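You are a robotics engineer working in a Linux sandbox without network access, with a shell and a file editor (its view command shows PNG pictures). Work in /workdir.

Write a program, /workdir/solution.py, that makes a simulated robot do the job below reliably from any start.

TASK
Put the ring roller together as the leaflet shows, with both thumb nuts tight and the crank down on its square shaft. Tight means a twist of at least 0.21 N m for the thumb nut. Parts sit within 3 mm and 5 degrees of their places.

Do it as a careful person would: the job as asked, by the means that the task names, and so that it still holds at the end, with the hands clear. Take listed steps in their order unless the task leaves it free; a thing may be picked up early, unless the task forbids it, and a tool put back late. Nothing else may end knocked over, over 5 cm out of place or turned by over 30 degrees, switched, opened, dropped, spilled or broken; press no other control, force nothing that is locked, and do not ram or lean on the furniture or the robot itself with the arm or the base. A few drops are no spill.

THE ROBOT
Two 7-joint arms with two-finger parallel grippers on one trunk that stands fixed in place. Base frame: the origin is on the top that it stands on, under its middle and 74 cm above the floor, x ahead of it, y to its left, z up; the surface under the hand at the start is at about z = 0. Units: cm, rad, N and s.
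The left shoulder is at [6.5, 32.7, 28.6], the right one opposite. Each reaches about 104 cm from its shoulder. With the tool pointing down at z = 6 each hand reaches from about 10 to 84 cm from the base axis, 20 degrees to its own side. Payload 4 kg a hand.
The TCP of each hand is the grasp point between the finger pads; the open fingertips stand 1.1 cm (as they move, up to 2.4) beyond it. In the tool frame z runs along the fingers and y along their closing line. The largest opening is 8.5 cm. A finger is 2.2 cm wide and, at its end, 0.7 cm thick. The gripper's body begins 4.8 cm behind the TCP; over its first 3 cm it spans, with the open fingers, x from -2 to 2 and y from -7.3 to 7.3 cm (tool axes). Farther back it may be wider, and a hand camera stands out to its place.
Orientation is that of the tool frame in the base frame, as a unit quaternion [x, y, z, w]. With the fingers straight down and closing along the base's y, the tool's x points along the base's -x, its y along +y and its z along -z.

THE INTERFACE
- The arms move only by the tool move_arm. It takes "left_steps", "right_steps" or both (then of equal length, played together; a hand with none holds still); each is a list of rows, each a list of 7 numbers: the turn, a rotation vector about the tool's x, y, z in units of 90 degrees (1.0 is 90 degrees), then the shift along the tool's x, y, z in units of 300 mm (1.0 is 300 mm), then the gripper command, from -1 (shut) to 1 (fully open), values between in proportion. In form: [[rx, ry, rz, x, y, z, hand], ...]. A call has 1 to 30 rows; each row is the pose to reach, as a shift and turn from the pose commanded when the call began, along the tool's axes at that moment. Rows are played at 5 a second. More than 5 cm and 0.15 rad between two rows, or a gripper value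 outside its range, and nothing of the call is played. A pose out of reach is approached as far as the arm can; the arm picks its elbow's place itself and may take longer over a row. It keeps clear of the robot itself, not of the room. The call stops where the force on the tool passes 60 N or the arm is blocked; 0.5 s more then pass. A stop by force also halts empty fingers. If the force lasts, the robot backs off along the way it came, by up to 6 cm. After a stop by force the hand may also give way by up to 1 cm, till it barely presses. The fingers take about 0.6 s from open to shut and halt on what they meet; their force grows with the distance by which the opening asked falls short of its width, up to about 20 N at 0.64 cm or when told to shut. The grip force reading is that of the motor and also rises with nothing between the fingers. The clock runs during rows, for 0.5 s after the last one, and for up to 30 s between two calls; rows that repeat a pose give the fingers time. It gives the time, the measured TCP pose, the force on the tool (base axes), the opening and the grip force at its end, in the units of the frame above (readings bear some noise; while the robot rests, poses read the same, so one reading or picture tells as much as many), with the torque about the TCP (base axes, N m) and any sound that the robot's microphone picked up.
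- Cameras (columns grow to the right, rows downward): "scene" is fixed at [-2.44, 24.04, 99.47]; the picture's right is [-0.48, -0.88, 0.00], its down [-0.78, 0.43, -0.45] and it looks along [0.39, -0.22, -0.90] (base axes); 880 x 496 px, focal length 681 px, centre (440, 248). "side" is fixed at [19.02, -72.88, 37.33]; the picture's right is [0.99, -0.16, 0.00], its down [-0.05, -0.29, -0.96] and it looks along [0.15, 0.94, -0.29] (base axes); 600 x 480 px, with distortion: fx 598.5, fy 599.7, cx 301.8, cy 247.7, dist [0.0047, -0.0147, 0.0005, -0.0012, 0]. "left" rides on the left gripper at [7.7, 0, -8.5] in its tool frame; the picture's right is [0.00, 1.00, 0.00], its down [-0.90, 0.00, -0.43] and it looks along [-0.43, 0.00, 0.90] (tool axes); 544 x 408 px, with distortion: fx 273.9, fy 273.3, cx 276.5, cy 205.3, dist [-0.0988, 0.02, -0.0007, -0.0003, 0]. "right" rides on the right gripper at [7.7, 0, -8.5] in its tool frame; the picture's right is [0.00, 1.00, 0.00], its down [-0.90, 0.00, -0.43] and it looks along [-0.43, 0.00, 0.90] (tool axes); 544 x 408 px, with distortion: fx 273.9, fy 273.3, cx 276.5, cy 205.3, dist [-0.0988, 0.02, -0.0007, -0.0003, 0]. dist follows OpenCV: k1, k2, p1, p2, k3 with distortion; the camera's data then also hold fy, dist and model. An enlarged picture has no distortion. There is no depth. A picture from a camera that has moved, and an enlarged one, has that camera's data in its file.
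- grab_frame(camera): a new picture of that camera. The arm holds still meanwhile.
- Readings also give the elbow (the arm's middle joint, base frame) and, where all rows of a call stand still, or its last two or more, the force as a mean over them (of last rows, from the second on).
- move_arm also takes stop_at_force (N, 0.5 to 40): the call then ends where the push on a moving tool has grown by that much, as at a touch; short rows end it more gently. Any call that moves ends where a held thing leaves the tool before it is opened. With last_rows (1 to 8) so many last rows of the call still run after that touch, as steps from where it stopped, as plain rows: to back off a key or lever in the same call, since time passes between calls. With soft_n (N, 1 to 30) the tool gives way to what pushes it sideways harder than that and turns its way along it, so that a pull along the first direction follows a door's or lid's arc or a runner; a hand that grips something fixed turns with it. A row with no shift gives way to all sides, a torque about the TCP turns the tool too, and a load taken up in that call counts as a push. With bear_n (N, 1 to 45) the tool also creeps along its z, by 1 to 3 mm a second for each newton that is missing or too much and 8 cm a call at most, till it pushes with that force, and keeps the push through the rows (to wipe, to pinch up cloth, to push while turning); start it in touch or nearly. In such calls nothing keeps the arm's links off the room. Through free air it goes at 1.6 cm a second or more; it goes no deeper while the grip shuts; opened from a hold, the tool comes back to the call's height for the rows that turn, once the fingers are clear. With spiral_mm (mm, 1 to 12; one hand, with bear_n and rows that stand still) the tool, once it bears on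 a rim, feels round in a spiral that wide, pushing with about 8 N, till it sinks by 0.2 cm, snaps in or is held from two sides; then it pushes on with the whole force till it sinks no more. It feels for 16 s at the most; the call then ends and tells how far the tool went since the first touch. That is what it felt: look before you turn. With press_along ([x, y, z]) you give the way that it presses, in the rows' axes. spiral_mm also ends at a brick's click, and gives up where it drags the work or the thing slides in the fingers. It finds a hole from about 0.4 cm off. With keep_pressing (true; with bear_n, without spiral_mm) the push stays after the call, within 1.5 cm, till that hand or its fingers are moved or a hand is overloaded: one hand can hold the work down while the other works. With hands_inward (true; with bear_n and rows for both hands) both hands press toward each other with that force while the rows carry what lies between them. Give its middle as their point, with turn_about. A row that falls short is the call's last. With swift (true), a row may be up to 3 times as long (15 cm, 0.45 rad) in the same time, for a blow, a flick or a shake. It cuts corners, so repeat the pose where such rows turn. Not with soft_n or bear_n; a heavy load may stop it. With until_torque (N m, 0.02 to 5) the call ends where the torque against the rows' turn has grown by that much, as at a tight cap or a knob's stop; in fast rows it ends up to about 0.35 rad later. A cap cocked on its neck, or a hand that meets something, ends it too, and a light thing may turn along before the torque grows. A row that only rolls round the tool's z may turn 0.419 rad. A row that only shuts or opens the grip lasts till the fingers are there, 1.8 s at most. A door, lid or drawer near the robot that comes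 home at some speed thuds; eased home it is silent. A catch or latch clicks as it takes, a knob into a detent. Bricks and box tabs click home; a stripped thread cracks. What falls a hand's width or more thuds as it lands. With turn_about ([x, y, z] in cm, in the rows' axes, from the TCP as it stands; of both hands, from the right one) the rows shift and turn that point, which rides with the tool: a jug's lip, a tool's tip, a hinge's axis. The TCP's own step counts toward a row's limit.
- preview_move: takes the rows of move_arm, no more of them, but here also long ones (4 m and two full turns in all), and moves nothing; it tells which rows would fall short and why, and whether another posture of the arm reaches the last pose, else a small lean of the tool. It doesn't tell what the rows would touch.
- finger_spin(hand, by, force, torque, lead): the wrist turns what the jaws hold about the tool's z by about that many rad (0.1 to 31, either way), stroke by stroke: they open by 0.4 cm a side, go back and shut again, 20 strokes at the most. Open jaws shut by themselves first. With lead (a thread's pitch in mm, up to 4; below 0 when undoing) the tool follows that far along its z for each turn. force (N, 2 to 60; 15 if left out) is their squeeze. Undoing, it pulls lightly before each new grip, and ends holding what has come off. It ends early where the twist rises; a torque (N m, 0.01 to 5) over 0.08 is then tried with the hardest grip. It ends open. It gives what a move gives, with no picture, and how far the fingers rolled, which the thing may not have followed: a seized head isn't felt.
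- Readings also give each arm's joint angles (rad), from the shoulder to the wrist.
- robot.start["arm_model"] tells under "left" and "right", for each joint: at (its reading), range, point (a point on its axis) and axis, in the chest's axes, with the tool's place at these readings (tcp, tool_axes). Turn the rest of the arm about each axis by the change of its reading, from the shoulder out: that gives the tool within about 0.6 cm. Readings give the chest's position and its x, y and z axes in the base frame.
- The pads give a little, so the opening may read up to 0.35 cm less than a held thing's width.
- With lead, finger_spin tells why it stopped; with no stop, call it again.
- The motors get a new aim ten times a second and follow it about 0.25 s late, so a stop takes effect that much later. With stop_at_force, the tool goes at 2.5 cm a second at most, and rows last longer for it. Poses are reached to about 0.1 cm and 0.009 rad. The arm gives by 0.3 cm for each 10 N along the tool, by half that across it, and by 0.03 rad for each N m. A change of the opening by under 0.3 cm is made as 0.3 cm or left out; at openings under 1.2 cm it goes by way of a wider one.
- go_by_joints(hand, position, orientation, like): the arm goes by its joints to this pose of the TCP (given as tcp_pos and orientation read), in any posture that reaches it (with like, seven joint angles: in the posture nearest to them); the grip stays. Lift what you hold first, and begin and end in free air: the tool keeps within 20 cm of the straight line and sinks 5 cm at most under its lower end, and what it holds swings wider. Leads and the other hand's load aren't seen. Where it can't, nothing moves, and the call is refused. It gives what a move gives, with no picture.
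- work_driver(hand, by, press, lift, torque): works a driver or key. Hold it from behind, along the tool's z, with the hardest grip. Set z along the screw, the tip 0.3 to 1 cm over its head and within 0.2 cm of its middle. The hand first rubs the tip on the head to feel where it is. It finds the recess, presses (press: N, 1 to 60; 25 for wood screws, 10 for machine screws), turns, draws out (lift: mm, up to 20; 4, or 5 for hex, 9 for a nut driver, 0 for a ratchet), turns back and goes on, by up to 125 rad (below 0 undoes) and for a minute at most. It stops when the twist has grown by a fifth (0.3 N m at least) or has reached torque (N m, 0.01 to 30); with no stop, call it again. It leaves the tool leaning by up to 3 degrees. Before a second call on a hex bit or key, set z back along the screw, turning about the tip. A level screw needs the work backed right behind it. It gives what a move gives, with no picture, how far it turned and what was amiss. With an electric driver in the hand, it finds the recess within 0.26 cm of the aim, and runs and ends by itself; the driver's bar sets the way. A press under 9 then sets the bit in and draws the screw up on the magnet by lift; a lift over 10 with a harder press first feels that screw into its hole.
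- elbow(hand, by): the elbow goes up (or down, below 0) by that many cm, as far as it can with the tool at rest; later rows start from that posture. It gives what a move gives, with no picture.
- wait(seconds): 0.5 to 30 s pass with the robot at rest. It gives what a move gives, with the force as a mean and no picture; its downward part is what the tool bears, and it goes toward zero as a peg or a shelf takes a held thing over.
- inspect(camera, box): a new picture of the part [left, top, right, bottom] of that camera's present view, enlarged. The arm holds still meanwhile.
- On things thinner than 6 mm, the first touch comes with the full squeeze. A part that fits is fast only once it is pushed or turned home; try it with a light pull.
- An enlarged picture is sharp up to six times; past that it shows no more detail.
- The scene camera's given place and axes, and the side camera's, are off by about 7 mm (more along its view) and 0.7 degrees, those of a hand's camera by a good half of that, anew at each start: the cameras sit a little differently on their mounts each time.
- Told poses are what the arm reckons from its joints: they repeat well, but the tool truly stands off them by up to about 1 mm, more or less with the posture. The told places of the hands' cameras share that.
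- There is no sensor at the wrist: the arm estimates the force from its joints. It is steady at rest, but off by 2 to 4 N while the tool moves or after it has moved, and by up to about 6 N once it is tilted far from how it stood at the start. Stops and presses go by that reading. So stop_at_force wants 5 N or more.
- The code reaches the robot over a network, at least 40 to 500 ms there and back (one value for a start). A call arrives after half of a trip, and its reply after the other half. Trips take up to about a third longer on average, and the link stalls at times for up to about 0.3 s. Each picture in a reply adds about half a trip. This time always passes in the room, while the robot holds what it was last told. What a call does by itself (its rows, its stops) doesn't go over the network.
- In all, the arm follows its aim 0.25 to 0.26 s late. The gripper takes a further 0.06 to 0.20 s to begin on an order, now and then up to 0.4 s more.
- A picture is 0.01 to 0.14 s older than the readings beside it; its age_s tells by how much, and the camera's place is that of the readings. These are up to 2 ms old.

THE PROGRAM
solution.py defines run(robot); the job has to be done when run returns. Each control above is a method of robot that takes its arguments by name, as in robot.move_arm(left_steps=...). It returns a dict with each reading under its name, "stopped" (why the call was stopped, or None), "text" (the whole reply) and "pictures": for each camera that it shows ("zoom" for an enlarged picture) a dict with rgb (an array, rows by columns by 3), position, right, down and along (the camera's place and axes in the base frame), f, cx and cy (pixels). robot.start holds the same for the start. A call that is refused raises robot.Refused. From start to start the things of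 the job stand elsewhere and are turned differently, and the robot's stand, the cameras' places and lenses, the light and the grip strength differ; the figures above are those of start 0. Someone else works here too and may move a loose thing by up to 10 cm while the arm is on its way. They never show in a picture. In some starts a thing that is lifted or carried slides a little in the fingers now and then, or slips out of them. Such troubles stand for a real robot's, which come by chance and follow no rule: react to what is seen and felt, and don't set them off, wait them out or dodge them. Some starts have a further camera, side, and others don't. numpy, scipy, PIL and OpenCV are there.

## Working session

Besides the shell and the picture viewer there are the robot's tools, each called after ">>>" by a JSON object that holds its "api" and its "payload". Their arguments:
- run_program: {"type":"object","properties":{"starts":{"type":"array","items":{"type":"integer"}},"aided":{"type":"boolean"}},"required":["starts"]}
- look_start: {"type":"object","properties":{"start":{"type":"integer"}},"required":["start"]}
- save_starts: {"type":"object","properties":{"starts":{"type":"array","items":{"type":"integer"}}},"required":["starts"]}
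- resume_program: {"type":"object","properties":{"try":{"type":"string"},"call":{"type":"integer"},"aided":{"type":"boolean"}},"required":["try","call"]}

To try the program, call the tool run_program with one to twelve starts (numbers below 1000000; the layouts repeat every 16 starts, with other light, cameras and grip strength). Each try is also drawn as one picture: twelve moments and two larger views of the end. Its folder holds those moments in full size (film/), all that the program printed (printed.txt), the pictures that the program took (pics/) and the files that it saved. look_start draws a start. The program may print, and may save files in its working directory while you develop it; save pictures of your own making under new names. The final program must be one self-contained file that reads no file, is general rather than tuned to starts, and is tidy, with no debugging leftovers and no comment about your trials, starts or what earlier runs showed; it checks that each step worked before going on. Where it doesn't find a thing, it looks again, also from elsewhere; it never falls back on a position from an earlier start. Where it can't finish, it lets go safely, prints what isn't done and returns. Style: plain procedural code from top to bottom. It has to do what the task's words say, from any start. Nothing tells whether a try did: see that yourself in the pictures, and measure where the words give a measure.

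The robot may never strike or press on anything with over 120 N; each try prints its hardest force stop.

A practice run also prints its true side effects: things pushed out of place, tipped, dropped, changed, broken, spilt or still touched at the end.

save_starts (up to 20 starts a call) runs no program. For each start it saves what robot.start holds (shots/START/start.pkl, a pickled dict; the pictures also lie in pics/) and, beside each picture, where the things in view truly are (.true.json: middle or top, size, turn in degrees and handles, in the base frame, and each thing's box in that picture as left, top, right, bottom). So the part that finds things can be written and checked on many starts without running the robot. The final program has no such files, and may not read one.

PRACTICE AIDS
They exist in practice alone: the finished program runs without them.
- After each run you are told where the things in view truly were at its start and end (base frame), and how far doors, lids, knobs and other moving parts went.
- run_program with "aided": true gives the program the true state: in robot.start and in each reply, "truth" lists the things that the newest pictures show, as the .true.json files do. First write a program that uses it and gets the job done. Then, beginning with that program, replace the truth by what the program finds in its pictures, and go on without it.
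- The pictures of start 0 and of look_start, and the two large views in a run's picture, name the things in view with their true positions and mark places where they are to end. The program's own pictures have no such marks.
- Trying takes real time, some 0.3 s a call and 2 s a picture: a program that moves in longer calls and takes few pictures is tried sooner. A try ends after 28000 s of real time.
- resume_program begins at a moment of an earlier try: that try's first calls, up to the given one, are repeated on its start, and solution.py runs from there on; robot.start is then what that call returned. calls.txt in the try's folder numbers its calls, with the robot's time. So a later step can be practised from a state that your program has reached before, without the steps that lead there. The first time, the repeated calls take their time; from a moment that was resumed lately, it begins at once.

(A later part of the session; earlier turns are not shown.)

```bash
cd /workdir; dev/lg 022_start103 'calibrate' 'STEP 1' 220 | grep -vE ' mv ' | cut -c1-330 | head -60
```

```text
[  51.7]   <calibrate> (True, array([31.08, -4.11,  0.  ]), np.float64(0.009493417031572238), {'scene': array([-1.  ,  0.25,  0.51,  0.06,  0.27, -0.64]), 'right': array([ 0.  ,  0.03,  0.04, -0.07, -0.15, -0.11]), 'left
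[  51.7]   <search> ['crank[ 25.8  -30.81   2.93] t14 h-165 q0.72 s1.00', 'bridge[ 27.49 -23.18   0.5 ] t0 h-133 q0.91 s0.98', 'crank_rest[ 40.38 -27.66   1.79] t0 h-90 q0.66 s0.99']
[  51.7]   <search> ['nut[23.09 11.06  0.75] t0 h1 q0.81 s1.00', 'nut[16.91  8.27  0.75] t0 h0 q0.81 s1.00', 'roller[18.8  -0.65  1.5 ] t0 h1 q0.72 s1.00']
[  51.7]   <search> ['bush[ 14.18 -19.49   1.75] t0 h1 q0.80 s1.00']
[  51.7]   <search> ['bush[29.8  35.97  1.75] t0 h0 q0.84 s1.00']
[  51.7]   <search> ['roller[ 26.27 -42.06   2.49] t90 h9 q0.51 s1.00']
[  51.7]   <search> ['roller[40.48 28.71  1.5 ] t0 h2 q0.78 s1.00']
[  74.6]   <search> ['roller_rest[ 16.97 -41.71   1.09] t0 h8 q0.67 s1.00']
[ 111.7]   <search> ['nut[16.87  8.1   0.75] t0 h-1 q0.65 s0.63']
[ 122.6]   <search> ['nut[23.02 10.93  0.75] t0 h1 q0.73 s1.00']
[ 162.2]   <search> ['roller[19.01 -0.89  1.5 ] t0 h-2 q0.74 s1.00']
[ 223.9] #95 go_by_joints right 0 {'hand': 'right', 'position': [20.0132, -63.9876, 32.5], 'like': [-1.14660191889113, 0.08037619542619412, 0.0, 1.7170415664929806, 1.5254318169604757e-18, 1.3441748916706187, 0.012137905
[ 228.5]   <search> ['roller_rest[ 16.83 -41.89   1.1 ] t0 h8 q0.59 s0.84']
[ 286.2]   <survey> ['plate[31.08 -4.11  3.73] t0 h0 q0.79 s1.00', 'crank[ 25.8  -30.81   2.93] t14 h-165 q0.72 s1.00', 'bridge[ 27.49 -23.18   0.5 ] t0 h-133 q0.91 s0.98', 'crank_rest[ 40.38 -27.66   1.79] t0 h-90 q0.66
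[ 286.2] === STEP 0 bush after call 120
[ 343.2] #147 go_by_joints right 0 {'hand': 'right', 'position': [20.0132, -63.9876, 32.5], 'like': [-1.14660191889113, 0.08037619542619412, 0.0, 1.7170415664929806, 1.5254318169604757e-18, 1.3441748916706187, 0.01213790
[ 344.7]   <search> ['nut[16.86  8.08  0.75] t0 h178 q0.64 s0.60']
[ 354.3]   <search> ['nut[22.99 10.95  0.75] t0 h2 q0.73 s1.00']
[ 396.7]   <search> ['roller[19.02 -0.88  1.5 ] t0 h-0 q0.74 s1.00']
[ 457.5] #190 go_by_joints right 0 {'hand': 'right', 'position': [20.0132, -63.9876, 32.5], 'like': [-1.14660191889113, 0.08037619542619412, 0.0, 1.7170415664929806, 1.5254318169604757e-18, 1.3441748916706187, 0.01213790
[ 462.2]   <search> ['roller_rest[ 16.8  -41.91   1.1 ] t0 h8 q0.56 s0.89']
[ 515.0]   <survey> ['crank[ 25.8  -30.81   2.93] t14 h-165 q0.72 s1.00', 'bridge[ 27.49 -23.18   0.5 ] t0 h-133 q0.91 s0.98', 'bush[ 14.18 -19.49   1.75] t0 h1 q0.80 s1.00', 'bush[29.8  35.97  1.75] t0 h0 q0.84 s1.00', 
[ 515.0]   <best_plan> bush left c4.6 open4.0 w2.0 g[ 0.29 -0.    3.17] tilt 15/15 goal[28.08  0.39  2.  ] t0 h-45
[ 515.0]   <best_plan> bush left c4.6 open4.0 w2.0 g[ 0.29 -0.    3.17] tilt 15/15 goal[28.08  0.39  2.  ] t0 h-45
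[ 525.6]   <best_plan> bush left c3.9 open4.0 w2.0 g[ 0.29 -0.    3.17] tilt 15/15 goal[28.08  0.39  2.  ] t0 h-45
[ 531.2]   <close_on> True
[ 531.2]   <pick> True
[ 533.8]   <measure_held> True change in tool frame [-0.16  0.    0.09  0.1   0.12 -0.03] [0.9  0.91 0.91]
[ 533.8]   <plate_shift> [-0.    0.   -0.02 -0.06  0.02  0.01]
[ 539.3]   <measure_held> True change in tool frame [-0.12 -0.08  0.07 -0.01  0.03  0.04] [0.88 0.88 0.88]
[ 539.3]   <offset> (array([0.02, 0.01, 0.16]), array([ 0.02, -0.  ]), 'h 0.1')
[ 539.3]   <lower_onto_seat> True
[ 542.9]   <plate_shift> [-0.    0.   -0.02 -0.06  0.04  0.01]
[ 542.9]   <offset> (array([0.08, 0.06, 0.16]), array([ 0.08, -0.  ]), 'h -0.6')
[ 542.9]   <confirm> (True, 'bush[28.08  0.39  3.75] t0 h-46 q0.93 s0.90')
[ 542.9] === STEP 1 bush after call 231
```

```bash
cd /workdir; grep -nE '<settle>.*(roller|drive)\[ *2[5-9]\.[0-9]* +-4[0-3]|STEP' runs/022_start103/log.txt | cut -c1-130 | head -60; grep -B3 -m1 'settle> explain roller\[ 26.27' runs/022_start103/log.txt | cut -c1-150; grep -n 'inspect' runs/022_start103/log.txt | sed -n 5,22p | cut -c1-120
```

```text
32:[  51.7]   <settle> explain roller[ 25.75 -40.76   2.49] t90 h20 q0.44 s1.00
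33:[  51.7]   <settle> explain roller[ 26.27 -40.91   2.49] t90 h84 q0.44 s1.00
34:[  51.7]   <settle> explain drive[ 25.27 -41.     3.57] t46 h120 q0.42 s1.00
63:[  51.7]   <settle> explain roller[ 26.27 -42.06   2.49] t90 h9 q0.51 s1.00
64:[  51.7]   <settle> explain roller[ 26.3  -41.64   2.49] t90 h-103 q0.44 s1.00
65:[  51.7]   <settle> explain drive[ 25.3  -40.98   3.57] t46 h-167 q0.41 s1.00
68:[  51.7]   <settle> notice roller[ 26.26 -42.06   2.49] t90 h9 q0.52 s1.00
78:[  51.7]   <settle> notice roller[ 26.27 -42.07   2.49] t90 h-174 q0.50 s1.00
85:[  74.6]   <settle> explain drive[ 27.51 -41.94   2.49] t90 h-15 q0.72 s0.81
86:[  74.6]   <settle> explain drive[ 26.89 -42.43   3.56] t46 h-12 q0.47 s0.90
87:[  74.6]   <settle> explain roller[ 26.29 -42.45   2.49] t90 h125 q0.44 s0.77
88:[  74.6]   <settle> explain drive[ 27.51 -41.94   2.5 ] t90 h98 q0.77 s0.81
89:[  74.6]   <settle> explain roller[ 26.39 -42.35   2.49] t90 h-172 q0.46 s0.65
92:[  74.6]   <settle> explain drive[ 27.5  -42.     2.49] t90 h96 q0.63 s0.82
93:[  74.6]   <settle> explain drive[ 26.92 -42.41   3.57] t46 h43 q0.46 s0.90
94:[  74.6]   <settle> explain drive[ 27.5  -41.92   2.5 ] t90 h-82 q0.77 s0.82
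95:[  74.6]   <settle> explain roller[ 26.29 -42.42   2.49] t90 h128 q0.41 s0.77
98:[  74.6]   <settle> explain drive[ 27.51 -42.01   2.49] t90 h96 q0.63 s0.82
99:[  74.6]   <settle> explain roller[ 27.37 -42.3    2.49] t90 h140 q0.40 s0.80
100:[  74.6]   <settle> explain drive[ 26.83 -42.43   3.56] t46 h-11 q0.46 s0.88
101:[  74.6]   <settle> explain roller[ 26.32 -42.43   2.49] t90 h125 q0.46 s0.76
102:[  74.6]   <settle> explain drive[ 27.51 -41.92   2.5 ] t90 h98 q0.77 s0.81
109:[  74.6]   <settle> explain drive[ 27.49 -41.9    2.5 ] t90 h-5 q0.67 s0.86
110:[  74.6]   <settle> explain drive[ 27.23 -42.22   3.29] t67 h69 q0.52 s0.94
111:[  74.6]   <settle> explain drive[ 27.49 -41.9    2.5 ] t90 h98 q0.72 s0.86
178:[ 162.2]   <settle> explain roller[ 26.4  -42.17   2.79] t10 h-3 q0.41 s0.80
179:[ 162.2]   <settle> explain roller[ 26.82 -42.1    2.49] t90 h143 q0.48 s0.77
180:[ 162.2]   <settle> explain drive[ 27.48 -41.98   2.49] t90 h178 q0.57 s0.93
291:[ 286.2]   <settle> explain drive[ 27.73 -42.89   3.57] t46 h-34 q0.42 s0.93
292:[ 286.2]   <settle> explain drive[ 27.53 -41.99   2.49] t90 h98 q0.72 s0.89
299:[ 286.2] === STEP 0 bush after call 120
311:[ 293.0]   <settle> notice roller[ 26.27 -42.06   2.49] t90 h7 q0.51 s1.00
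314:[ 293.0]   <settle> notice roller[ 26.27 -42.07   2.49] t90 h14 q0.51 s1.00
327:[ 307.3]   <settle> explain drive[ 27.52 -41.94   2.5 ] t90 h-14 q0.72 s0.81
328:[ 307.3]   <settle> explain drive[ 27.22 -42.3    3.32] t66 h88 q0.54 s0.94
329:[ 307.3]   <settle> explain roller[ 26.77 -42.13   2.49] t90 h-115 q0.40 s0.76
330:[ 307.3]   <settle> explain roller[ 26.26 -42.47   2.49] t90 h128 q0.43 s0.77
331:[ 307.3]   <settle> explain drive[ 27.52 -41.94   2.5 ] t90 h98 q0.78 s0.81
334:[ 307.3]   <settle> explain drive[ 27.51 -42.04   2.49] t90 h96 q0.62 s0.81
335:[ 307.3]   <settle> explain drive[ 26.9  -42.46   3.56] t46 h-11 q0.46 s0.89
336:[ 307.3]   <settle> explain drive[ 25.92 -42.87   4.41] t20 h3 q0.44 s0.96
337:[ 307.3]   <settle> explain roller[ 26.19 -42.36   2.49] t90 h127 q0.41 s0.75
338:[ 307.3]   <settle> explain roller[ 26.   -42.26   2.49] t90 h62 q0.40 s0.79
413:[ 396.7]   <settle> explain roller[ 26.21 -42.14   2.47] t9 h1 q0.43 s0.75
414:[ 396.7]   <settle> explain drive[ 27.39 -42.23   4.47] t15 h2 q0.45 s0.99
415:[ 396.7]   <settle> explain roller[ 26.71 -42.17   2.49] t90 h128 q0.48 s0.75
416:[ 396.7]   <settle> explain drive[ 27.48 -41.97   2.49] t90 h176 q0.55 s0.93
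531:[ 515.0]   <settle> explain drive[ 27.81 -42.86   3.57] t46 h-6 q0.40 s0.95
532:[ 515.0]   <settle> explain drive[ 27.53 -41.98   2.49] t90 h98 q0.71 s0.89
570:[ 542.9] === STEP 1 bush after call 231
584:[ 548.3]   <settle> notice roller[ 26.26 -42.06   2.49] t90 h8 q0.50 s1.00
587:[ 548.3]   <settle> notice roller[ 26.27 -42.07   2.49] t90 h8 q0.52 s1.00
592:[ 548.3]   <settle> notice roller[ 26.27 -42.06   2.49] t90 h7 q0.50 s1.00
599:[ 561.8]   <settle> explain drive[ 27.52 -42.     2.49] t90 h96 q0.62 s0.82
600:[ 561.8]   <settle> explain drive[ 27.25 -42.26   3.3 ] t67 h68 q0.52 s0.94
601:[ 561.8]   <settle> explain roller[ 26.3  -42.44   2.49] t90 h-176 q0.41 s0.77
602:[ 561.8]   <settle> explain drive[ 27.52 -41.93   2.5 ] t90 h-82 q0.77 s0.81
606:[ 561.8]   <settle> explain drive[ 27.52 -41.94   2.5 ] t90 h-8 q0.71 s0.81
607:[ 561.8]   <settle> explain roller[ 27.28 -42.34   2.49] t90 h128 q0.41 s0.82
608:[ 561.8]   <settle> explain drive[ 27.14 -42.33   3.38] t63 h1 q0.54 s0.92
[  51.7]   <settle> explain bridge[ 27.49 -23.18   0.5 ] t0 h-133 q0.91 s0.98
[  51.7]   <settle> explain crank_rest[ 40.38 -27.66   1.79] t0 h-90 q0.66 s0.99
[  51.7]   <settle> explain roller[ 25.75 -40.76   2.49] t90 h20 q0.44 s1.00
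[  51.7]   <settle> explain roller[ 26.27 -40.91   2.49] t90 h84 q0.44 s1.00
20:[  44.7] #17 inspect {'camera': 'right', 'box': [126, 52, 426, 276]}
23:[  51.7] #20 inspect {'camera': 'scene', 'box': [269, 228, 587, 407]}
25:[  51.7] #21 inspect {'camera': 'scene', 'box': [0, 0, 880, 496]}
26:[  51.7] #22 inspect {'camera': 'scene', 'box': [447, 181, 671, 307]}
36:[  51.7] #23 inspect {'camera': 'scene', 'box': [233, 309, 482, 449]}
48:[  51.7] #24 inspect {'camera': 'scene', 'box': [432, 285, 676, 423]}
51:[  51.7] #25 inspect {'camera': 'scene', 'box': [67, 336, 320, 480]}
55:[  51.7] #26 inspect {'camera': 'scene', 'box': [337, 263, 576, 399]}
57:[  51.7] #27 inspect {'camera': 'scene', 'box': [331, 350, 589, 496]}
62:[  51.7] #28 inspect {'camera': 'scene', 'box': [483, 201, 711, 329]}
67:[  51.7] #29 inspect {'camera': 'scene', 'box': [470, 162, 690, 287]}
70:[  51.7] #30 inspect {'camera': 'scene', 'box': [98, 261, 337, 395]}
75:[  51.7] #31 inspect {'camera': 'scene', 'box': [455, 94, 663, 212]}
77:[  51.7] #32 inspect {'camera': 'scene', 'box': [522, 133, 738, 255]}
81:[  74.6] #34 inspect {'camera': 'right', 'box': [0, 0, 544, 408]}
82:[  74.6] #35 inspect {'camera': 'right', 'box': [186, 124, 374, 265]}
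91:[  74.6] #36 inspect {'camera': 'right', 'box': [103, 81, 304, 231]}
97:[  74.6] #37 inspect {'camera': 'right', 'box': [147, 99, 343, 245]}
```

```bash
cd /workdir; dev/lg 022_start104 'calibrate' 'STEP 0' 220 | grep -vE ' mv ' | cut -c1-230 | head; echo; dev/lg 022_start104 'STEP 7' 'STEP 8' 200 | grep -vE ' mv ' | cut -c1-200 | head -70
```

```text
[  50.3]   <calibrate> (True, array([31.2 ,  5.93,  0.  ]), np.float64(0.0442088020607634), {'scene': array([-0.08, -0.45, -0.27, -0.04,  0.15,  0.62]), 'right': array([ 0.53,  0.14,  0.08, -0.11, -0.11, -0.05]), 'left':
[  50.3]   <search> ['crank[38.71 -6.37  2.97] t15 h-133 q0.82 s1.00', 'crank_rest[ 40.53 -17.62   1.79] t0 h-90 q0.76 s0.95']
[  50.3]   <search> ['bridge[ 28.54 -14.47   0.49] t0 h-15 q0.89 s1.00', 'roller_rest[ 27.53 -29.1    1.09] t0 h0 q0.73 s0.94']
[  50.3]   <search> ['nut[40.27 19.36  0.75] t0 h1 q0.73 s1.00', 'bush[34.05 28.79  1.75] t0 h0 q0.79 s1.00']
[  50.3]   <search> ['bush[31.16 39.1   1.75] t0 h-1 q0.74 s1.00']
[  50.3]   <search> ['roller[17.78 12.6   1.5 ] t0 h2 q0.79 s1.00']
[  50.3]   <search> ['drive[ 47.29 -33.71   4.45] t0 h64 q0.83 s1.00']
[  50.3]   <search> ['roller[48.31 46.64  1.5 ] t0 h-2 q0.75 s1.00']
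[  65.3]   <search> ['nut[17.08 36.24  0.75] t0 h2 q0.86 s1.00']
[  87.2]   <search> ['roller[48.1  46.43  1.5 ] t0 h-1 q0.68 s1.00']

[ 460.1] === STEP 7 nut after call 207
[ 460.1]   <survey> ['crank[38.71 -6.37  2.97] t15 h-133 q0.82 s1.00', 'nut[40.27 19.36  0.75] t0 h1 q0.73 s1.00', 'bush[28.19 10.43  3.75] t0 h-2 q0.89 s0.89', 'bush[28.2   1.43  3.75] t0 h-107 q0.92
[ 460.1]   <best_plan> nut right c1.5 open5.0 w3.0 g[0.   0.   2.55] tilt 0/0 goal[28.2   1.43  6.5 ] t0 h-45
[ 460.1]   <best_plan> nut right c1.5 open5.0 w3.0 g[0.   0.   2.55] tilt 0/0 goal[28.2   1.43  6.5 ] t0 h-45
[ 467.7]   <best_plan> nut right c1.6 open5.0 w3.0 g[0.   0.   2.55] tilt 0/0 goal[28.2   1.43  6.5 ] t0 h30
[ 473.1]   <best_plan> nut right c2.0 open5.0 w3.0 g[-0.   -0.    2.55] tilt 0/0 goal[28.2   1.43  6.5 ] t0 h-45
[ 480.2]   <best_plan> nut left c2.5 open5.0 w3.0 g[0.   0.   2.55] tilt 0/0 goal[28.2   1.43  6.5 ] t0 h-15
[ 485.5]   <best_plan> nut left c2.0 open5.0 w3.0 g[-0.   -0.    2.55] tilt 0/0 goal[28.2   1.43  6.5 ] t0 h-30
[ 485.5]   <pick> False
[ 485.5]   <survey> ['crank[38.71 -6.37  2.97] t15 h-133 q0.82 s1.00', 'nut[40.27 19.36  0.75] t0 h1 q0.73 s1.00', 'bush[28.19 10.43  3.75] t0 h-2 q0.89 s0.89', 'bush[28.2   1.43  3.75] t0 h-107 q0.92
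[ 485.5]   <best_plan> nut left c2.0 open5.0 w3.0 g[-0.   -0.    2.55] tilt 0/0 goal[28.2   1.43  6.5 ] t0 h-30
[ 485.5]   <best_plan> nut left c2.0 open5.0 w3.0 g[-0.   -0.    2.55] tilt 0/0 goal[28.2   1.43  6.5 ] t0 h-30
[ 504.1] #234 go_by_joints left 0 {'hand': 'left', 'position': [19.9868, 63.9924, 32.5], 'like': [-1.14660191889113, 0.08048429217716457, 0.0, 1.717574412434379, -1.1242671802126485e-16, 1.34353394897
[ 508.9]   <best_plan> nut left c2.8 open5.0 w3.0 g[-0.   -0.    2.55] tilt 0/0 goal[28.2   1.43  6.5 ] t0 h15
[ 512.9]   <best_plan> nut right c3.8 open4.4 w3.0 g[-0.   -0.    2.55] tilt 0/0 goal[28.2   1.43  6.5 ] t0 h45
[ 523.9]   <best_plan> nut left c3.9 open3.9 w3.0 g[ 0.   -0.    2.55] tilt 0/0 goal[28.2   1.43  6.5 ] t0 h0
[ 530.5]   <best_plan> nut left c3.6 open3.9 w3.0 g[ 0.   -0.    2.55] tilt 0/0 goal[28.2   1.43  6.5 ] t0 h-60
[ 533.2]   <close_on> False
[ 533.2]   <pick> False
[ 539.8]   <search> ['nut[40.26 19.34  0.75] t0 h0 q0.75 s1.00']
[ 539.8]   <survey> ['crank[38.71 -6.37  2.97] t15 h-133 q0.82 s1.00', 'bush[28.19 10.43  3.75] t0 h-2 q0.89 s0.89', 'bush[28.2   1.43  3.75] t0 h-107 q0.92 s0.90', 'roller[28.19 10.43  3.8 ] t0 h-14 
[ 539.8]   <best_plan> nut left c4.9 open5.0 w3.0 g[0.   0.   2.55] tilt 0/0 goal[28.2   1.43  6.5 ] t0 h-75
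[ 539.8]   <best_plan> nut left c4.9 open5.0 w3.0 g[0.   0.   2.55] tilt 0/0 goal[28.2   1.43  6.5 ] t0 h-75
[ 547.5]   <best_plan> nut left c4.1 open3.9 w3.0 g[-0.    0.    2.55] tilt 0/0 goal[28.2   1.43  6.5 ] t0 h-90
[ 553.7]   <close_on> True
[ 553.7]   <pick> True
[ 553.7]   <offset> (array([21.47, -6.49,  0.03]), array([11.95, 17.84]), 'h -0.3')
[ 557.6]   <lower_onto_seat> False
[ 557.6]   <best_plan> nut left c1.3 open8.5 w3.0 g[-0.    0.    2.55] tilt 0/0 goal[42. 20.  0.] t0 h0
[ 568.7] #268 go_by_joints right 0 {'hand': 'right', 'position': [20.0132, -64.0076, 32.5], 'like': [-1.14660191889113, 0.08048429217716457, 0.0, 1.717574412434379, -1.1242671802126482e-16, 1.34353394
[ 569.9]   <measure_held> True change in tool frame [-0.   -0.07 -0.    0.1  -0.1  -0.01] [0.86 0.86 0.86]
[ 575.3]   <set_down> None
[ 575.3]   <survey> ['crank[38.71 -6.37  2.97] t15 h-133 q0.82 s1.00', 'bush[28.19 10.43  3.75] t0 h-2 q0.89 s0.89', 'bush[28.2   1.43  3.75] t0 h-107 q0.92 s0.90', 'roller[28.19 10.43  3.8 ] t0 h-14 
[ 575.3]   <best_plan> nut left c2.2 open5.0 w3.0 g[-0.    0.    2.55] tilt 0/0 goal[28.2   1.43  6.5 ] t0 h-150
[ 575.3]   <best_plan> nut left c2.2 open5.0 w3.0 g[-0.    0.    2.55] tilt 0/0 goal[28.2   1.43  6.5 ] t0 h-150
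[ 576.9]   <best_plan> nut left c2.2 open5.0 w3.0 g[-0.    0.    2.55] tilt 0/0 goal[28.2   1.43  6.5 ] t0 h-150
[ 582.4]   <close_on> True
[ 582.4]   <pick> True
[ 582.4]   <offset> (array([23.11, -6.49,  0.05]), array([13.78, 18.56]), 'h 0.5')
[ 587.3]   <measure_held> True change in tool frame [ 0.12 -0.25  0.    0.16  0.12 -0.06] [0.64 0.41 0.65 0.38 0.45 0.38 0.65 0.34 0.42 0.4  0.32 0.4  0.65 0.38 0.45 0.38 0.65 0.34 0.43 0.44 0.32]
[ 587.3]   <plate_shift> [ 0.   -0.    0.   -0.06 -0.04  0.  ]
[ 591.9]   <measure_held> True change in tool frame [ 0.02 -0.06  0.    0.01  0.01 -0.04] [0.59 0.42 0.59 0.43 0.43 0.41 0.29 0.39 0.44 0.44 0.44 0.42 0.6  0.42 0.44 0.4  0.33 0.4  0.44 0.46 0.48]
[ 591.9]   <offset> (array([0.02, 0.86, 0.03]), array([-0.02,  0.01]), 'h 0.0')
[ 591.9]   <lower_onto_seat> True
[ 678.2]   <run_down> True
[ 697.9] #326 finger_spin left 0 {'hand': 'left', 'by': 13, 'lead': 1.5, 'torque': 0.42} p [28.17, 1.57, 8.91] w 4.53 F [-1.1, -0.9, -1.4] Mz -0.11 q [ 0.5  0.6 -0.7  2.   0.6  0.7  2.7] the twist at 
[ 697.9]   <tighten> True
[ 700.3]   <plate_shift> [ 0.   -0.   -0.   -0.03 -0.01  0.  ]
[ 700.3]   <offset> (array([0.09, 0.17, 0.19]), array([ 0.03, -0.08]), 'h 2.3')
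[ 700.3]   <confirm> (True, 'nut[28.2   1.43  7.25] t0 h-148 q0.87 s1.00')
[ 700.3] === STEP 8 crank after call 330
```

```bash
cd /workdir; W=150 dev/odd 022_start107 | head -40;  dev/lg 022_start107 'STEP 7' 'STEP 8' 200 | grep -vE ' mv ' | cut -c1-200 | head -70
```

```text
=========== 022_start107
[  77.2] S0 bush
[  91.9] #38 mv right 6  p [20.09, 28.52, 9.33] F [0.3, 0.8, 0.7] Mz -0.06 q [ 1.   1.  -0.5  1.2  0.2  1.  -2.1] STOP4 the held thing left the tool; 
[  96.0]   <lower_onto_seat> False
[ 107.5]   <confirm> (False, 'bush[28.16 30.47  3.75] t0 h-15 q0.90 s1.00')
[ 143.5] S1 bush
[ 167.9] S2 roller
[ 201.6] S3 roller
[ 238.8] S4 drive
[ 263.6] S5 bridge
[ 292.3] S6 nut
[ 292.3]   <best_plan> None
[ 322.7]   <set_aside> True
[ 474.9] #211 finger_spin right 0 {'hand': 'right', 'by': 13, 'lead': 1.5, 'torque': 0.42} p [28.21, 30.49, 9.09] F [1.1, 1.0, -0.9] Mz 0.03 q [ 1.1  
[ 477.9] S7 nut
[ 489.5] #220 mv right 8  p [38.96, 24.11, 13.3] F [-0.7, 0.4, 0.6] Mz 0.0 q [ 0.9  1.1 -0.6  0.8  0.5  1.4 -0.4] STOP4 the held thing left the tool; 
[ 493.8]   <lower_onto_seat> False
[ 497.6]   <confirm> (False, 'nut[28.16 21.47  7.25] t0 h45 q0.83 s1.00')
[ 512.9]   <best_plan> None
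[ 512.9]   <pick> False
[ 512.9]   <best_plan> None
[ 561.8] #247 mv left 20  p [25.52, 7.29, 5.75] F [-1.5, 1.0, -1.0] Mz 0.04 q [ 0.7  1.  -0.1  1.5 -0.1  1.4 -0.2] STOP20 the held thing left the tool
[ 566.0]   <set_aside> True
[ 593.1]   <best_plan> None
[ 615.5] #269 mv right 17  p [19.57, 4.33, 7.56] F [-0.7, -1.0, 1.4] Mz 0.05 q [ 0.8  0.9 -0.2  1.5 -0.3  1.3 -0.9] STOP4 the held thing left the tool
[ 619.6]   <set_aside> True
[ 657.7]   <best_plan> None
[ 673.8] #295 mv right 17  p [18.54, 3.24, 7.57] F [0.4, -0.4, 1.6] Mz 0.11 q [ 0.5  1.1 -0.8  1.5  0.2  1.3 -1.4] STOP4 the held thing left the tool;
[ 678.0]   <set_aside> True
[ 701.0] #306 mv right 17  p [21.46, -61.74, 32.47] F [0.3, 0.4, 0.4] Mz -0.03 q [-3.1 -0.4 -1.5  1.7 -0.4  1.5  0.5]  right hand out of reach, approa
[ 707.0] #307 go_by_joints right 0 {'hand': 'right', 'position': [20.0132, -63.9976, 32.5], 'like': [-1.14660191889113, 0.08043020523495303, 0.0, 1.71
[ 724.5]   <best_plan> None
[ 751.1]   <set_aside> True
[ 751.1]   <best_plan> None
[ 780.6]   <set_aside> True
[ 921.7] #390 finger_spin right 0 {'hand': 'right', 'by': 13, 'lead': 1.5, 'torque': 0.42} p [28.22, 21.5, 9.15] F [0.6, -1.5, 1.5] Mz -0.03 q [ 1.   
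[ 924.8] S8 crank
[ 954.1] #404 mv left 22  p [42.68, 3.14, 9.48] F [0.2, -2.2, -0.4] Mz 0.01 q [ 0.3  0.7 -0.5  1.7  0.3  0.8  1. ] STOP4 the held thing left the tool;
[ 958.9]   <lower_onto_seat> False
[ 962.8]   <confirm> (False, 'crank[34.59 21.07 10.45] t0 h-90 q0.86 s1.00')
[ 477.9] === STEP 7 nut after call 215
[ 477.9]   <survey> ['crank[44.48  3.16  3.57] t21 h59 q0.79 s1.00', 'nut[46.08 25.78  0.75] t0 h-0 q0.75 s1.00', 'bush[28.16 30.47  3.75] t0 h4 q0.86 s0.91', 'bush[28.16 21.47  3.75] t0 h30 q0.88 s0.
[ 477.9]   <best_plan> nut right c2.7 open5.0 w3.0 g[0.   0.   2.55] tilt 0/0 goal[28.16 21.47  6.5 ] t0 h15
[ 477.9]   <best_plan> nut right c2.7 open5.0 w3.0 g[0.   0.   2.55] tilt 0/0 goal[28.16 21.47  6.5 ] t0 h15
[ 481.7]   <best_plan> nut right c2.6 open5.0 w3.0 g[0.   0.   2.55] tilt 0/0 goal[28.16 21.47  6.5 ] t0 h45
[ 487.8]   <close_on> True
[ 487.8]   <pick> True
[ 487.8]   <offset> (array([18.36, -6.49,  0.04]), array([17.84,  4.32]), 'h -0.2')
[ 493.8]   <lower_onto_seat> False
[ 493.8]   <plate_shift> [-0.    0.   -0.   -0.06 -0.01  0.  ]
[ 493.8]   <offset> (array([ 0.08, -0.33,  0.11]), array([0.02, 0.07]), 'h -0.9')
[ 497.6]   <plate_shift> [0.   0.   0.   0.01 0.02 0.  ]
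[ 497.6]   <offset> (array([0.17, 0.01, 0.22]), array([ 0.08, -0.15]), 'h -0.6')
[ 497.6]   <confirm> (False, 'nut[28.16 21.47  7.25] t0 h45 q0.83 s1.00')
[ 506.7]   <search> ['nut[48.81 28.42  0.75] t0 h-0 q0.70 s1.00']
[ 506.7]   <survey> ['crank[44.48  3.16  3.57] t21 h59 q0.79 s1.00', 'bush[28.16 30.47  3.75] t0 h4 q0.86 s0.91', 'bush[28.16 21.47  3.75] t0 h30 q0.88 s0.89', 'roller[28.16 30.47  3.8 ] t0 h-31 q0.82
[ 506.7]   <best_plan> nut left c3.6 open5.0 w3.0 g[0.   0.   2.55] tilt 0/0 goal[28.16 21.47  6.5 ] t0 h-15
[ 506.7]   <best_plan> nut left c3.6 open5.0 w3.0 g[0.   0.   2.55] tilt 0/0 goal[28.16 21.47  6.5 ] t0 h-15
[ 512.9]   <best_plan> None
[ 512.9]   <pick> False
[ 512.9]   <survey> ['crank[44.48  3.16  3.57] t21 h59 q0.79 s1.00', 'bush[28.16 30.47  3.75] t0 h4 q0.86 s0.91', 'bush[28.16 21.47  3.75] t0 h30 q0.88 s0.89', 'roller[28.16 30.47  3.8 ] t0 h-31 q0.82
[ 512.9]   <best_plan> None
[ 512.9]   <best_plan> nut right c30.1 open3.9 w3.0 g[ 0.    1.17 -1.07] tilt 45/45 goal[23.35  8.38  1.5 ] t90 h60
[ 512.9]   <best_plan> nut right c30.1 open3.9 w3.0 g[ 0.    1.17 -1.07] tilt 45/45 goal[23.35  8.38  1.5 ] t90 h60
[ 528.3]   <best_plan> nut right c30.5 open4.4 w3.0 g[-0.82  0.82 -1.07] tilt 45/45 goal[23.35  8.38  1.5 ] t90 h60
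[ 534.5]   <best_plan> nut left c31.3 open3.9 w3.0 g[ 0.    1.17 -1.07] tilt 45/45 goal[24.65  7.62  1.5 ] t90 h-120
[ 549.6]   <best_plan> nut left c30.1 open3.9 w3.0 g[ 0.    1.17 -1.07] tilt 45/45 goal[24.65  7.62  1.5 ] t90 h-120
[ 556.9]   <close_on> True
[ 556.9]   <pick> True
[ 556.9]   <best_plan> nut left c28.1 open8.5 w3.0 g[ 0.    1.17 -1.07] tilt 45/45 goal[24.65  7.62  1.5 ] t90 h-120
[ 566.0]   <set_down> None
[ 566.0]   <set_aside> True
[ 571.3]   <search> ['bush[21.73  8.77  1.75] t180 h-180 q0.63 s1.00']
[ 593.1]   <search> ['nut[21.45  8.84  0.75] t180 h-1 q0.63 s1.00']
[ 593.1]   <survey> ['crank[44.48  3.16  3.57] t21 h59 q0.79 s1.00', 'bush[28.16 30.47  3.75] t0 h4 q0.86 s0.91', 'bush[28.16 21.47  3.75] t0 h30 q0.88 s0.89', 'roller[28.16 30.47  3.8 ] t0 h-31 q0.82
[ 593.1]   <best_plan> None
[ 593.1]   <best_plan> nut right c27.7 open5.0 w3.0 g[ 1.17  0.   -1.07] tilt 45/45 goal[21.35  8.38  1.5 ] t90 h87
[ 593.1]   <best_plan> nut right c27.7 open5.0 w3.0 g[ 1.17  0.   -1.07] tilt 45/45 goal[21.35  8.38  1.5 ] t90 h87
[ 605.7]   <best_plan> nut right c26.7 open5.0 w3.0 g[ 1.17  0.   -1.07] tilt 45/45 goal[21.35  8.38  1.5 ] t90 h87
[ 613.9]   <close_on> True
[ 613.9]   <pick> True
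[ 613.9]   <best_plan> nut right c26.6 open8.5 w3.0 g[ 1.17  0.   -1.07] tilt 45/45 goal[21.35  8.38  1.5 ] t90 h87
[ 619.6]   <set_down> None
[ 619.6]   <set_aside> True
[ 625.1]   <search> ['bush[21.42  8.77  1.75] t180 h-180 q0.65 s1.00']
[ 657.7]   <search> ['nut[21.07  8.71  0.75] t180 h0 q0.74 s1.00']
[ 657.7]   <survey> ['crank[44.48  3.16  3.57] t21 h59 q0.79 s1.00', 'bush[28.16 30.47  3.75] t0 h4 q0.86 s0.91', 'bush[28.16 21.47  3.75] t0 h30 q0.88 s0.89', 'roller[28.16 30.47  3.8 ] t0 h-31 q0.82
[ 657.7]   <best_plan> None
[ 657.7]   <best_plan> nut right c26.9 open5.0 w3.0 g[ 1.17  0.   -1.07] tilt 45/45 goal[21.35  8.38  1.5 ] t90 h87
[ 657.7]   <best_plan> nut right c26.9 open5.0 w3.0 g[ 1.17  0.   -1.07] tilt 45/45 goal[21.35  8.38  1.5 ] t90 h87
[ 663.7]   <best_plan> nut right c26.8 open5.0 w3.0 g[ 1.17  0.   -1.07] tilt 45/45 goal[19.35  8.38  1.5 ] t90 h87
[ 672.0]   <close_on> True
[ 672.0]   <pick> True
[ 672.0]   <best_plan> nut right c26.7 open8.5 w3.0 g[ 1.17  0.   -1.07] tilt 45/45 goal[19.35  8.38  1.5 ] t90 h87
[ 678.0]   <set_down> None
[ 678.0]   <set_aside> True
[ 683.5]   <search> ['bush[21.79  7.71  1.75] t180 h180 q0.64 s1.00']
[ 707.0] #307 go_by_joints right 0 {'hand': 'right', 'position': [20.0132, -63.9976, 32.5], 'like': [-1.14660191889113, 0.08043020523495303, 0.0, 1.7173080224286834, -5.544642377032145e-17, 1.34385442
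[ 724.5]   <search> ['nut[21.46  7.66  0.75] t180 h-1 q0.75 s1.00']
[ 724.5]   <survey> ['crank[44.48  3.16  3.57] t21 h59 q0.79 s1.00', 'bush[28.16 30.47  3.75] t0 h4 q0.86 s0.91', 'bush[28.16 21.47  3.75] t0 h30 q0.88 s0.89', 'roller[28.16 30.47  3.8 ] t0 h-31 q0.82
[ 724.5]   <best_plan> None
[ 724.5]   <best_plan> nut right c26.9 open5.0 w3.0 g[ 1.17  0.   -1.07] tilt 45/45 goal[21.35  8.38  1.5 ] t90 h87
[ 724.5]   <best_plan> nut right c26.9 open5.0 w3.0 g[ 1.17  0.   -1.07] tilt 45/45 goal[21.35  8.38  1.5 ] t90 h87
[ 731.1]   <best_plan> nut right c26.6 open5.0 w3.0 g[ 1.17  0.   -1.07] tilt 45/45 goal[21.35  8.38  1.5 ] t90 h87
[ 738.9]   <close_on> True
[ 738.9]   <pick> True
[ 738.9]   <best_plan> nut right c26.6 open8.5 w3.0 g[ 1.17  0.   -1.07] tilt 45/45 goal[21.35  8.38  1.5 ] t90 h87
[ 743.4]   <measure_held> True change in tool frame [-0.03  4.15  0.14 -0.1   0.03 -0.17] [0.75 0.87 0.82]
[ 751.1]   <set_down> None
[ 751.1]   <set_aside> True
```

```bash
cd /workdir && ls && wc -l src/*.py && cat dev/cfg.json && ls runs | tail -20
```

```text
dev
mont.py
pics
runs
shots
solution.py
src
start0
truth_table.py
v
   20 src/00_header.py
   50 src/10_frames.py
   67 src/20_shapes.py
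   68 src/21_things.py
   64 src/22_robot.py
  112 src/30_views.py
  204 src/40_fit.py
  180 src/50_find.py
  195 src/60_motion.py
  189 src/70_survey.py
  178 src/80_plan.py
  376 src/90_steps.py
 1703 total
{}
018_start66
018_start67
018_start68
018_start70
018_start77
019_start77
020_start70
021_start70
022_start101
022_start102
022_start103
022_start104
022_start107
022_start108
022_start109
022_start110
022_start111
022_start96
022_start97
022_start98
```

```bash
cd /workdir && cat src/00_header.py src/10_frames.py src/21_things.py src/22_robot.py
```

```text
"""Puts the ring roller together: bushes, grooved rollers, drive roller, bridge, thumb nuts and crank.

Lengths are in cm, and a place is a 4 x 4 pose in the base frame. Every thing has a model made of convex
pieces, which is laid over the pictures to measure it and drawn into a height map to keep clear of it.
All that is known about the room and the robot is kept in one dict, called world.
"""
from contextlib import suppress
from functools import cache
from itertools import product

import cv2
import numpy as np
from numpy.linalg import inv, norm
from scipy.optimize import least_squares
from scipy.spatial import ConvexHull
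from scipy.spatial.transform import Rotation

HANDS = ("left", "right")


# ---------------------------------------------------------------- poses

def pose(position=(0, 0, 0), rotation=np.eye(3)):
    matrix = np.eye(4)
    matrix[:3, :3], matrix[:3, 3] = rotation, position
    return matrix


def turn(axis, degrees):
    return twist(np.r_[np.eye(3)["xyz".index(axis)] * np.radians(degrees), 0, 0, 0])


def twist(vector):
    """The pose given by a rotation vector followed by a shift."""
    return pose(vector[3:], cv2.Rodrigues(np.array(vector[:3], float))[0])


def untwist(matrix):
    return np.r_[Rotation.from_matrix(matrix[:3, :3]).as_rotvec(), matrix[:3, 3]]


def about(point, motion):
    """The same motion, but with its turn made about this point."""
    return pose(point) @ motion @ pose(np.negative(point))


def raised(matrix, height):
    return pose((0, 0, height)) @ matrix


def carried(matrix, points):
    return np.asarray(points) @ matrix[:3, :3].T + matrix[:3, 3]


def heading(matrix):
    return np.degrees(np.arctan2(matrix[1, 0], matrix[0, 0]))


def tilt(matrix):
    return np.degrees(np.arccos(np.clip(matrix[2, 2], -1, 1)))


def ramp(value, low, high):
    return np.clip((value - low) / (high - low), 0, 1)


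def unit(vectors):
    return vectors / (norm(vectors, axis=-1, keepdims=True) + 1e-12)


# ---------------------------------------------------------------- the things

PLATE_TOP = 2.0
POSTS = ((-3.0, 4.5), (-3.0, -4.5))
SHAFT = (3.4, 0.0)
BOLTS = tuple(product((-5.4, 5.4), (-9.4, 9.4)))
LEAFLET_LEAN = 0.49
ROUND_PARTS = ("bush", "roller", "drive", "nut")
PARTS = ROUND_PARTS + ("bridge", "crank")

SHAPES = dict(
    plate=model([block("green", (-7, 7), (-11, 11), (0, PLATE_TOP), 0.5)]
                + [lathe("steel", [(0.6, PLATE_TOP), (0.6, 6.35), (0.5, 6.5)], *at, 20) for at in POSTS]
                + [lathe("steel", [(0.5, 6.5), (0.5, 7.25), (0.4, 7.45)], *at, 20) for at in POSTS]
                + [lathe("steel", [(1.0, PLATE_TOP), (1.0, 2.15), (0.6, 2.55)], *at, 20) for at in BOLTS],
                [(ring(0.84, PLATE_TOP, *SHAFT), 1)]),
    bush=model([lathe("bronze", [(1.45, 0), (1.45, 0.3)]), lathe("bronze", [(1.0, 0.3), (1.0, 3.25), (0.88, 3.5)])],
               [(ring(0.64, 3.5), 1), (ring(0.64, 0), -1)]),
    roller=model([lathe("steel", [(2.4, 0), (2.5, 0.1), (2.5, 0.6), (2.25, 0.68)]),
                  lathe("steel", [(2.25, 0.68), (2.25, 2.32)]),
                  lathe("steel", [(2.4, 3), (2.5, 2.9), (2.5, 2.4), (2.25, 2.32)])],
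                 [(ring(1.08, 3), 1), (ring(1.08, 0), -1)], 0.07),
    drive=model([lathe("steel", [(0.65, 0), (0.8, 0.2), (0.8, 1.5)]), lathe("steel", [(1.2, 1.5), (1.2, 1.8)]),
                 lathe("steel", [(2.4, 1.8), (2.5, 1.9), (2.5, 4.7), (2.4, 4.8)]),
                 lathe("steel", [(0.8, 4.8), (0.8, 6.05)]),
                 lathe("steel", [(0.55, 6.05), (0.55, 8.55), (0.39, 8.9)], sides=4)], blur=0.07),
    bridge=model([block("yellow", (-1.5, 1.5), (-6.2, 6.2), (0, 1)), block("yellow", (1.45, 8.2), (-1.6, 1.6), (0, 1))],
                 [(ring(radius, z, x, y), 2 * z - 1) for z in (0, 1)
                  for radius, x, y in ((0.66, 0, 4.5), (0.66, 0, -4.5), (0.86, 6.4, 0))]),
    nut=model([lathe("bronze", [(0.9, 0), (0.9, 0.4)]),
               lathe("bronze", [(1.44, 0.4), (1.5, 0.46), (1.5, 1.44), (1.44, 1.5)])],
              [(ring(0.53, 1.5), 1), (ring(0.62, 0), -1)]),
    crank=model([lathe("red", [(1.4, 0), (1.4, 3.2)]), block("red", (1, 11), (-0.87, 0.87), (2.42, 3.18)),
                 lathe("dark", [(0.57, 3.18), (1.12, 5.1), (1.15, 7.4), (0.86, 7.8)], 10.05)],
                [(ring(0.585, 3.2, sides=4), 1), (ring(0.585, 0, sides=4), -1)]),
    crank_rest=model([block("wood", (-7.5, 7.5), (-2.6, 2.6), (0, 1.2)), block("wood", (4.3, 6.7), (-2, 2), (1.2, 3.6)),
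                      lathe("wood", [(0.38, 1.2), (0.38, 2.8)], -4.55, sides=12)]),
    roller_rest=model([block("wood", (-3.6, 3.6), (-3.6, 3.6), (0, 2.2))], [(ring(0.85, 2.2), 1)]),
    leaflet=model([solid("steel", [(x, y, z) for y in (-21.5, 21.5)
                                   for x, z in ((at, 0), (at, 1.9 * at), (at + 2, 1.9 * at + 3.8), (19.3, 0))], 9)
                   for at in range(0, 14, 2)]))


def resting(name, rotation):
    """The pose of a thing that lies on the table, turned like that, with its middle over the origin."""
    shape = SHAPES[name]
    middle = carried(rotation, shape["middle"])
    return pose((-middle[0], -middle[1], -carried(rotation, shape["corners"])[:, 2].min())) @ rotation


def describe(name, paint, count, stances, spins=(0,)):
    """Stances are (rotation, degrees of heading after which it looks alike); spins are look-alike turns about z."""
    return dict(name=name, shape=SHAPES[name], paint=paint, count=count, spins=spins,
                stances=[(resting(name, rotation), period) for rotation, period in stances])


KINDS = {kind["name"]: kind for kind in (
    describe("plate", "green", 1, [(pose(), 180)], (0, 180)),
    describe("crank", "red", 1, [(turn("y", 14), 360), (pose(), 360), (turn("x", 91), 360), (turn("x", -91), 360)]),
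    describe("bridge", "yellow", 1, [(pose(), 360)]),
    describe("crank_rest", "wood", 1, [(pose(), 180)], (0, 180)),
    describe("roller_rest", "wood", 1, [(pose(), 90)]),
    describe("bush", "bronze", 2, [(pose(), 1), (turn("y", 98.7), 360), (turn("y", 180), 1)]),
    describe("nut", "bronze", 2, [(pose(), 1), (turn("y", 90), 360), (turn("y", 180), 1)]),
    describe("drive", "steel", 1, [(pose(), 1), (turn("y", 90), 360), (turn("y", 46), 360)], (0, 22, 45, 67)),
    describe("roller", "steel", 2, [(pose(), 1), (turn("y", 90), 180)]))}


# ---------------------------------------------------------------- the robot's own shape

UPPER_ARM, FOREARM, WRIST = 42.08, 31.44, 30.95
OPEN = 8.5
COLUMN = 5.0


def fingertip(width):
    """How far the fingertips stand beyond the TCP at this opening."""
    return np.sqrt(5.7 ** 2 - (width / 2 - 0.6) ** 2) - 3.28


def finger_boxes(width):
    """Boxes, as ranges of x, y and z in the tool frame, that fill the fingers at this opening."""
    half, tip = width / 2, fingertip(width)
    one = [((-1.1, 1.1), (half, half + 0.7), (tip - 3.7, tip)),
           ((-0.8, 0.8), (half, half + 1.25), (tip - 3.7, tip - 0.6)),
           ((-1.35, 1.35), (half + 0.3, half + 3.0), (tip - 5.5, tip - 3.7))]
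    return one + [(xs, (-ys[1], -ys[0]), zs) for xs, ys, zs in one]


def body_boxes(width):
    span = 5.9 + 0.16 * width
    return [((-2, 2), (-4, 4), (-7.8, -4.7)), ((-2, 2), (-span, span), (-9.5, fingertip(width) - 7)),
            ((-5.4, 3.8), (-3.8, 3.8), (-13, -7.8)), ((3.8, 9.8), (-1.6, 1.6), (-12, -8.1)),
            ((-4.6, 7.8), (-4.6, 4.6), (-17, -13)), ((-4.6, 4.6), (-4.6, 4.6), (-35, -17))]


def box_points(boxes, spacing):
    """Points on the faces of these boxes."""
    clouds = []
    for box in boxes:
        grid = np.array(list(product(*(np.linspace(low, high, int((high - low) / spacing) + 2) for low, high in box))))
        clouds.append(grid[((grid == grid.min(0)) | (grid == grid.max(0))).any(1)])
    return np.vstack(clouds)


@cache
def hand_points(width):
    return np.vstack([box_points(finger_boxes(width), 0.6), box_points(body_boxes(width), 1.2)])


def tool_place(world, hand):
    reading = world["reading"]
    return pose(reading[hand + "_tcp_pos"], Rotation.from_quat(reading[hand + "_orientation"]).as_matrix())


def opening(world, hand):
    return world["reading"][hand + "_gripper_width"]


def robot_balls(world, camera):
    """Balls (x, y, z, radius) that fill the robot, but for the hand that carries this camera."""
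    limbs = [((0, 0, 0), (0, 0, 20), 4.5), ((2.5, 0, 5), (-10, 0, 5), 4.0)]
    for hand in HANDS:
        shoulder, tool = world["shoulder"][hand], tool_place(world, hand)
        elbow, wrist = world["reading"][hand + "_elbow"], carried(tool, (0, 0, -WRIST))
        limbs += [(shoulder * (1, 1, 0.1), shoulder, 5.0), (shoulder, elbow, 6.0)]
        if hand != camera:
            limbs += [(elbow, wrist, 6.0), (wrist, carried(tool, (0, 0, -2)), 6.0),
                      (carried(tool, (4, 0, -15)), carried(tool, (8, 0, -10)), 4.5)]
    return np.vstack([np.c_[np.linspace(start, end, 12), np.full(12, radius)] for start, end, radius in limbs])
```

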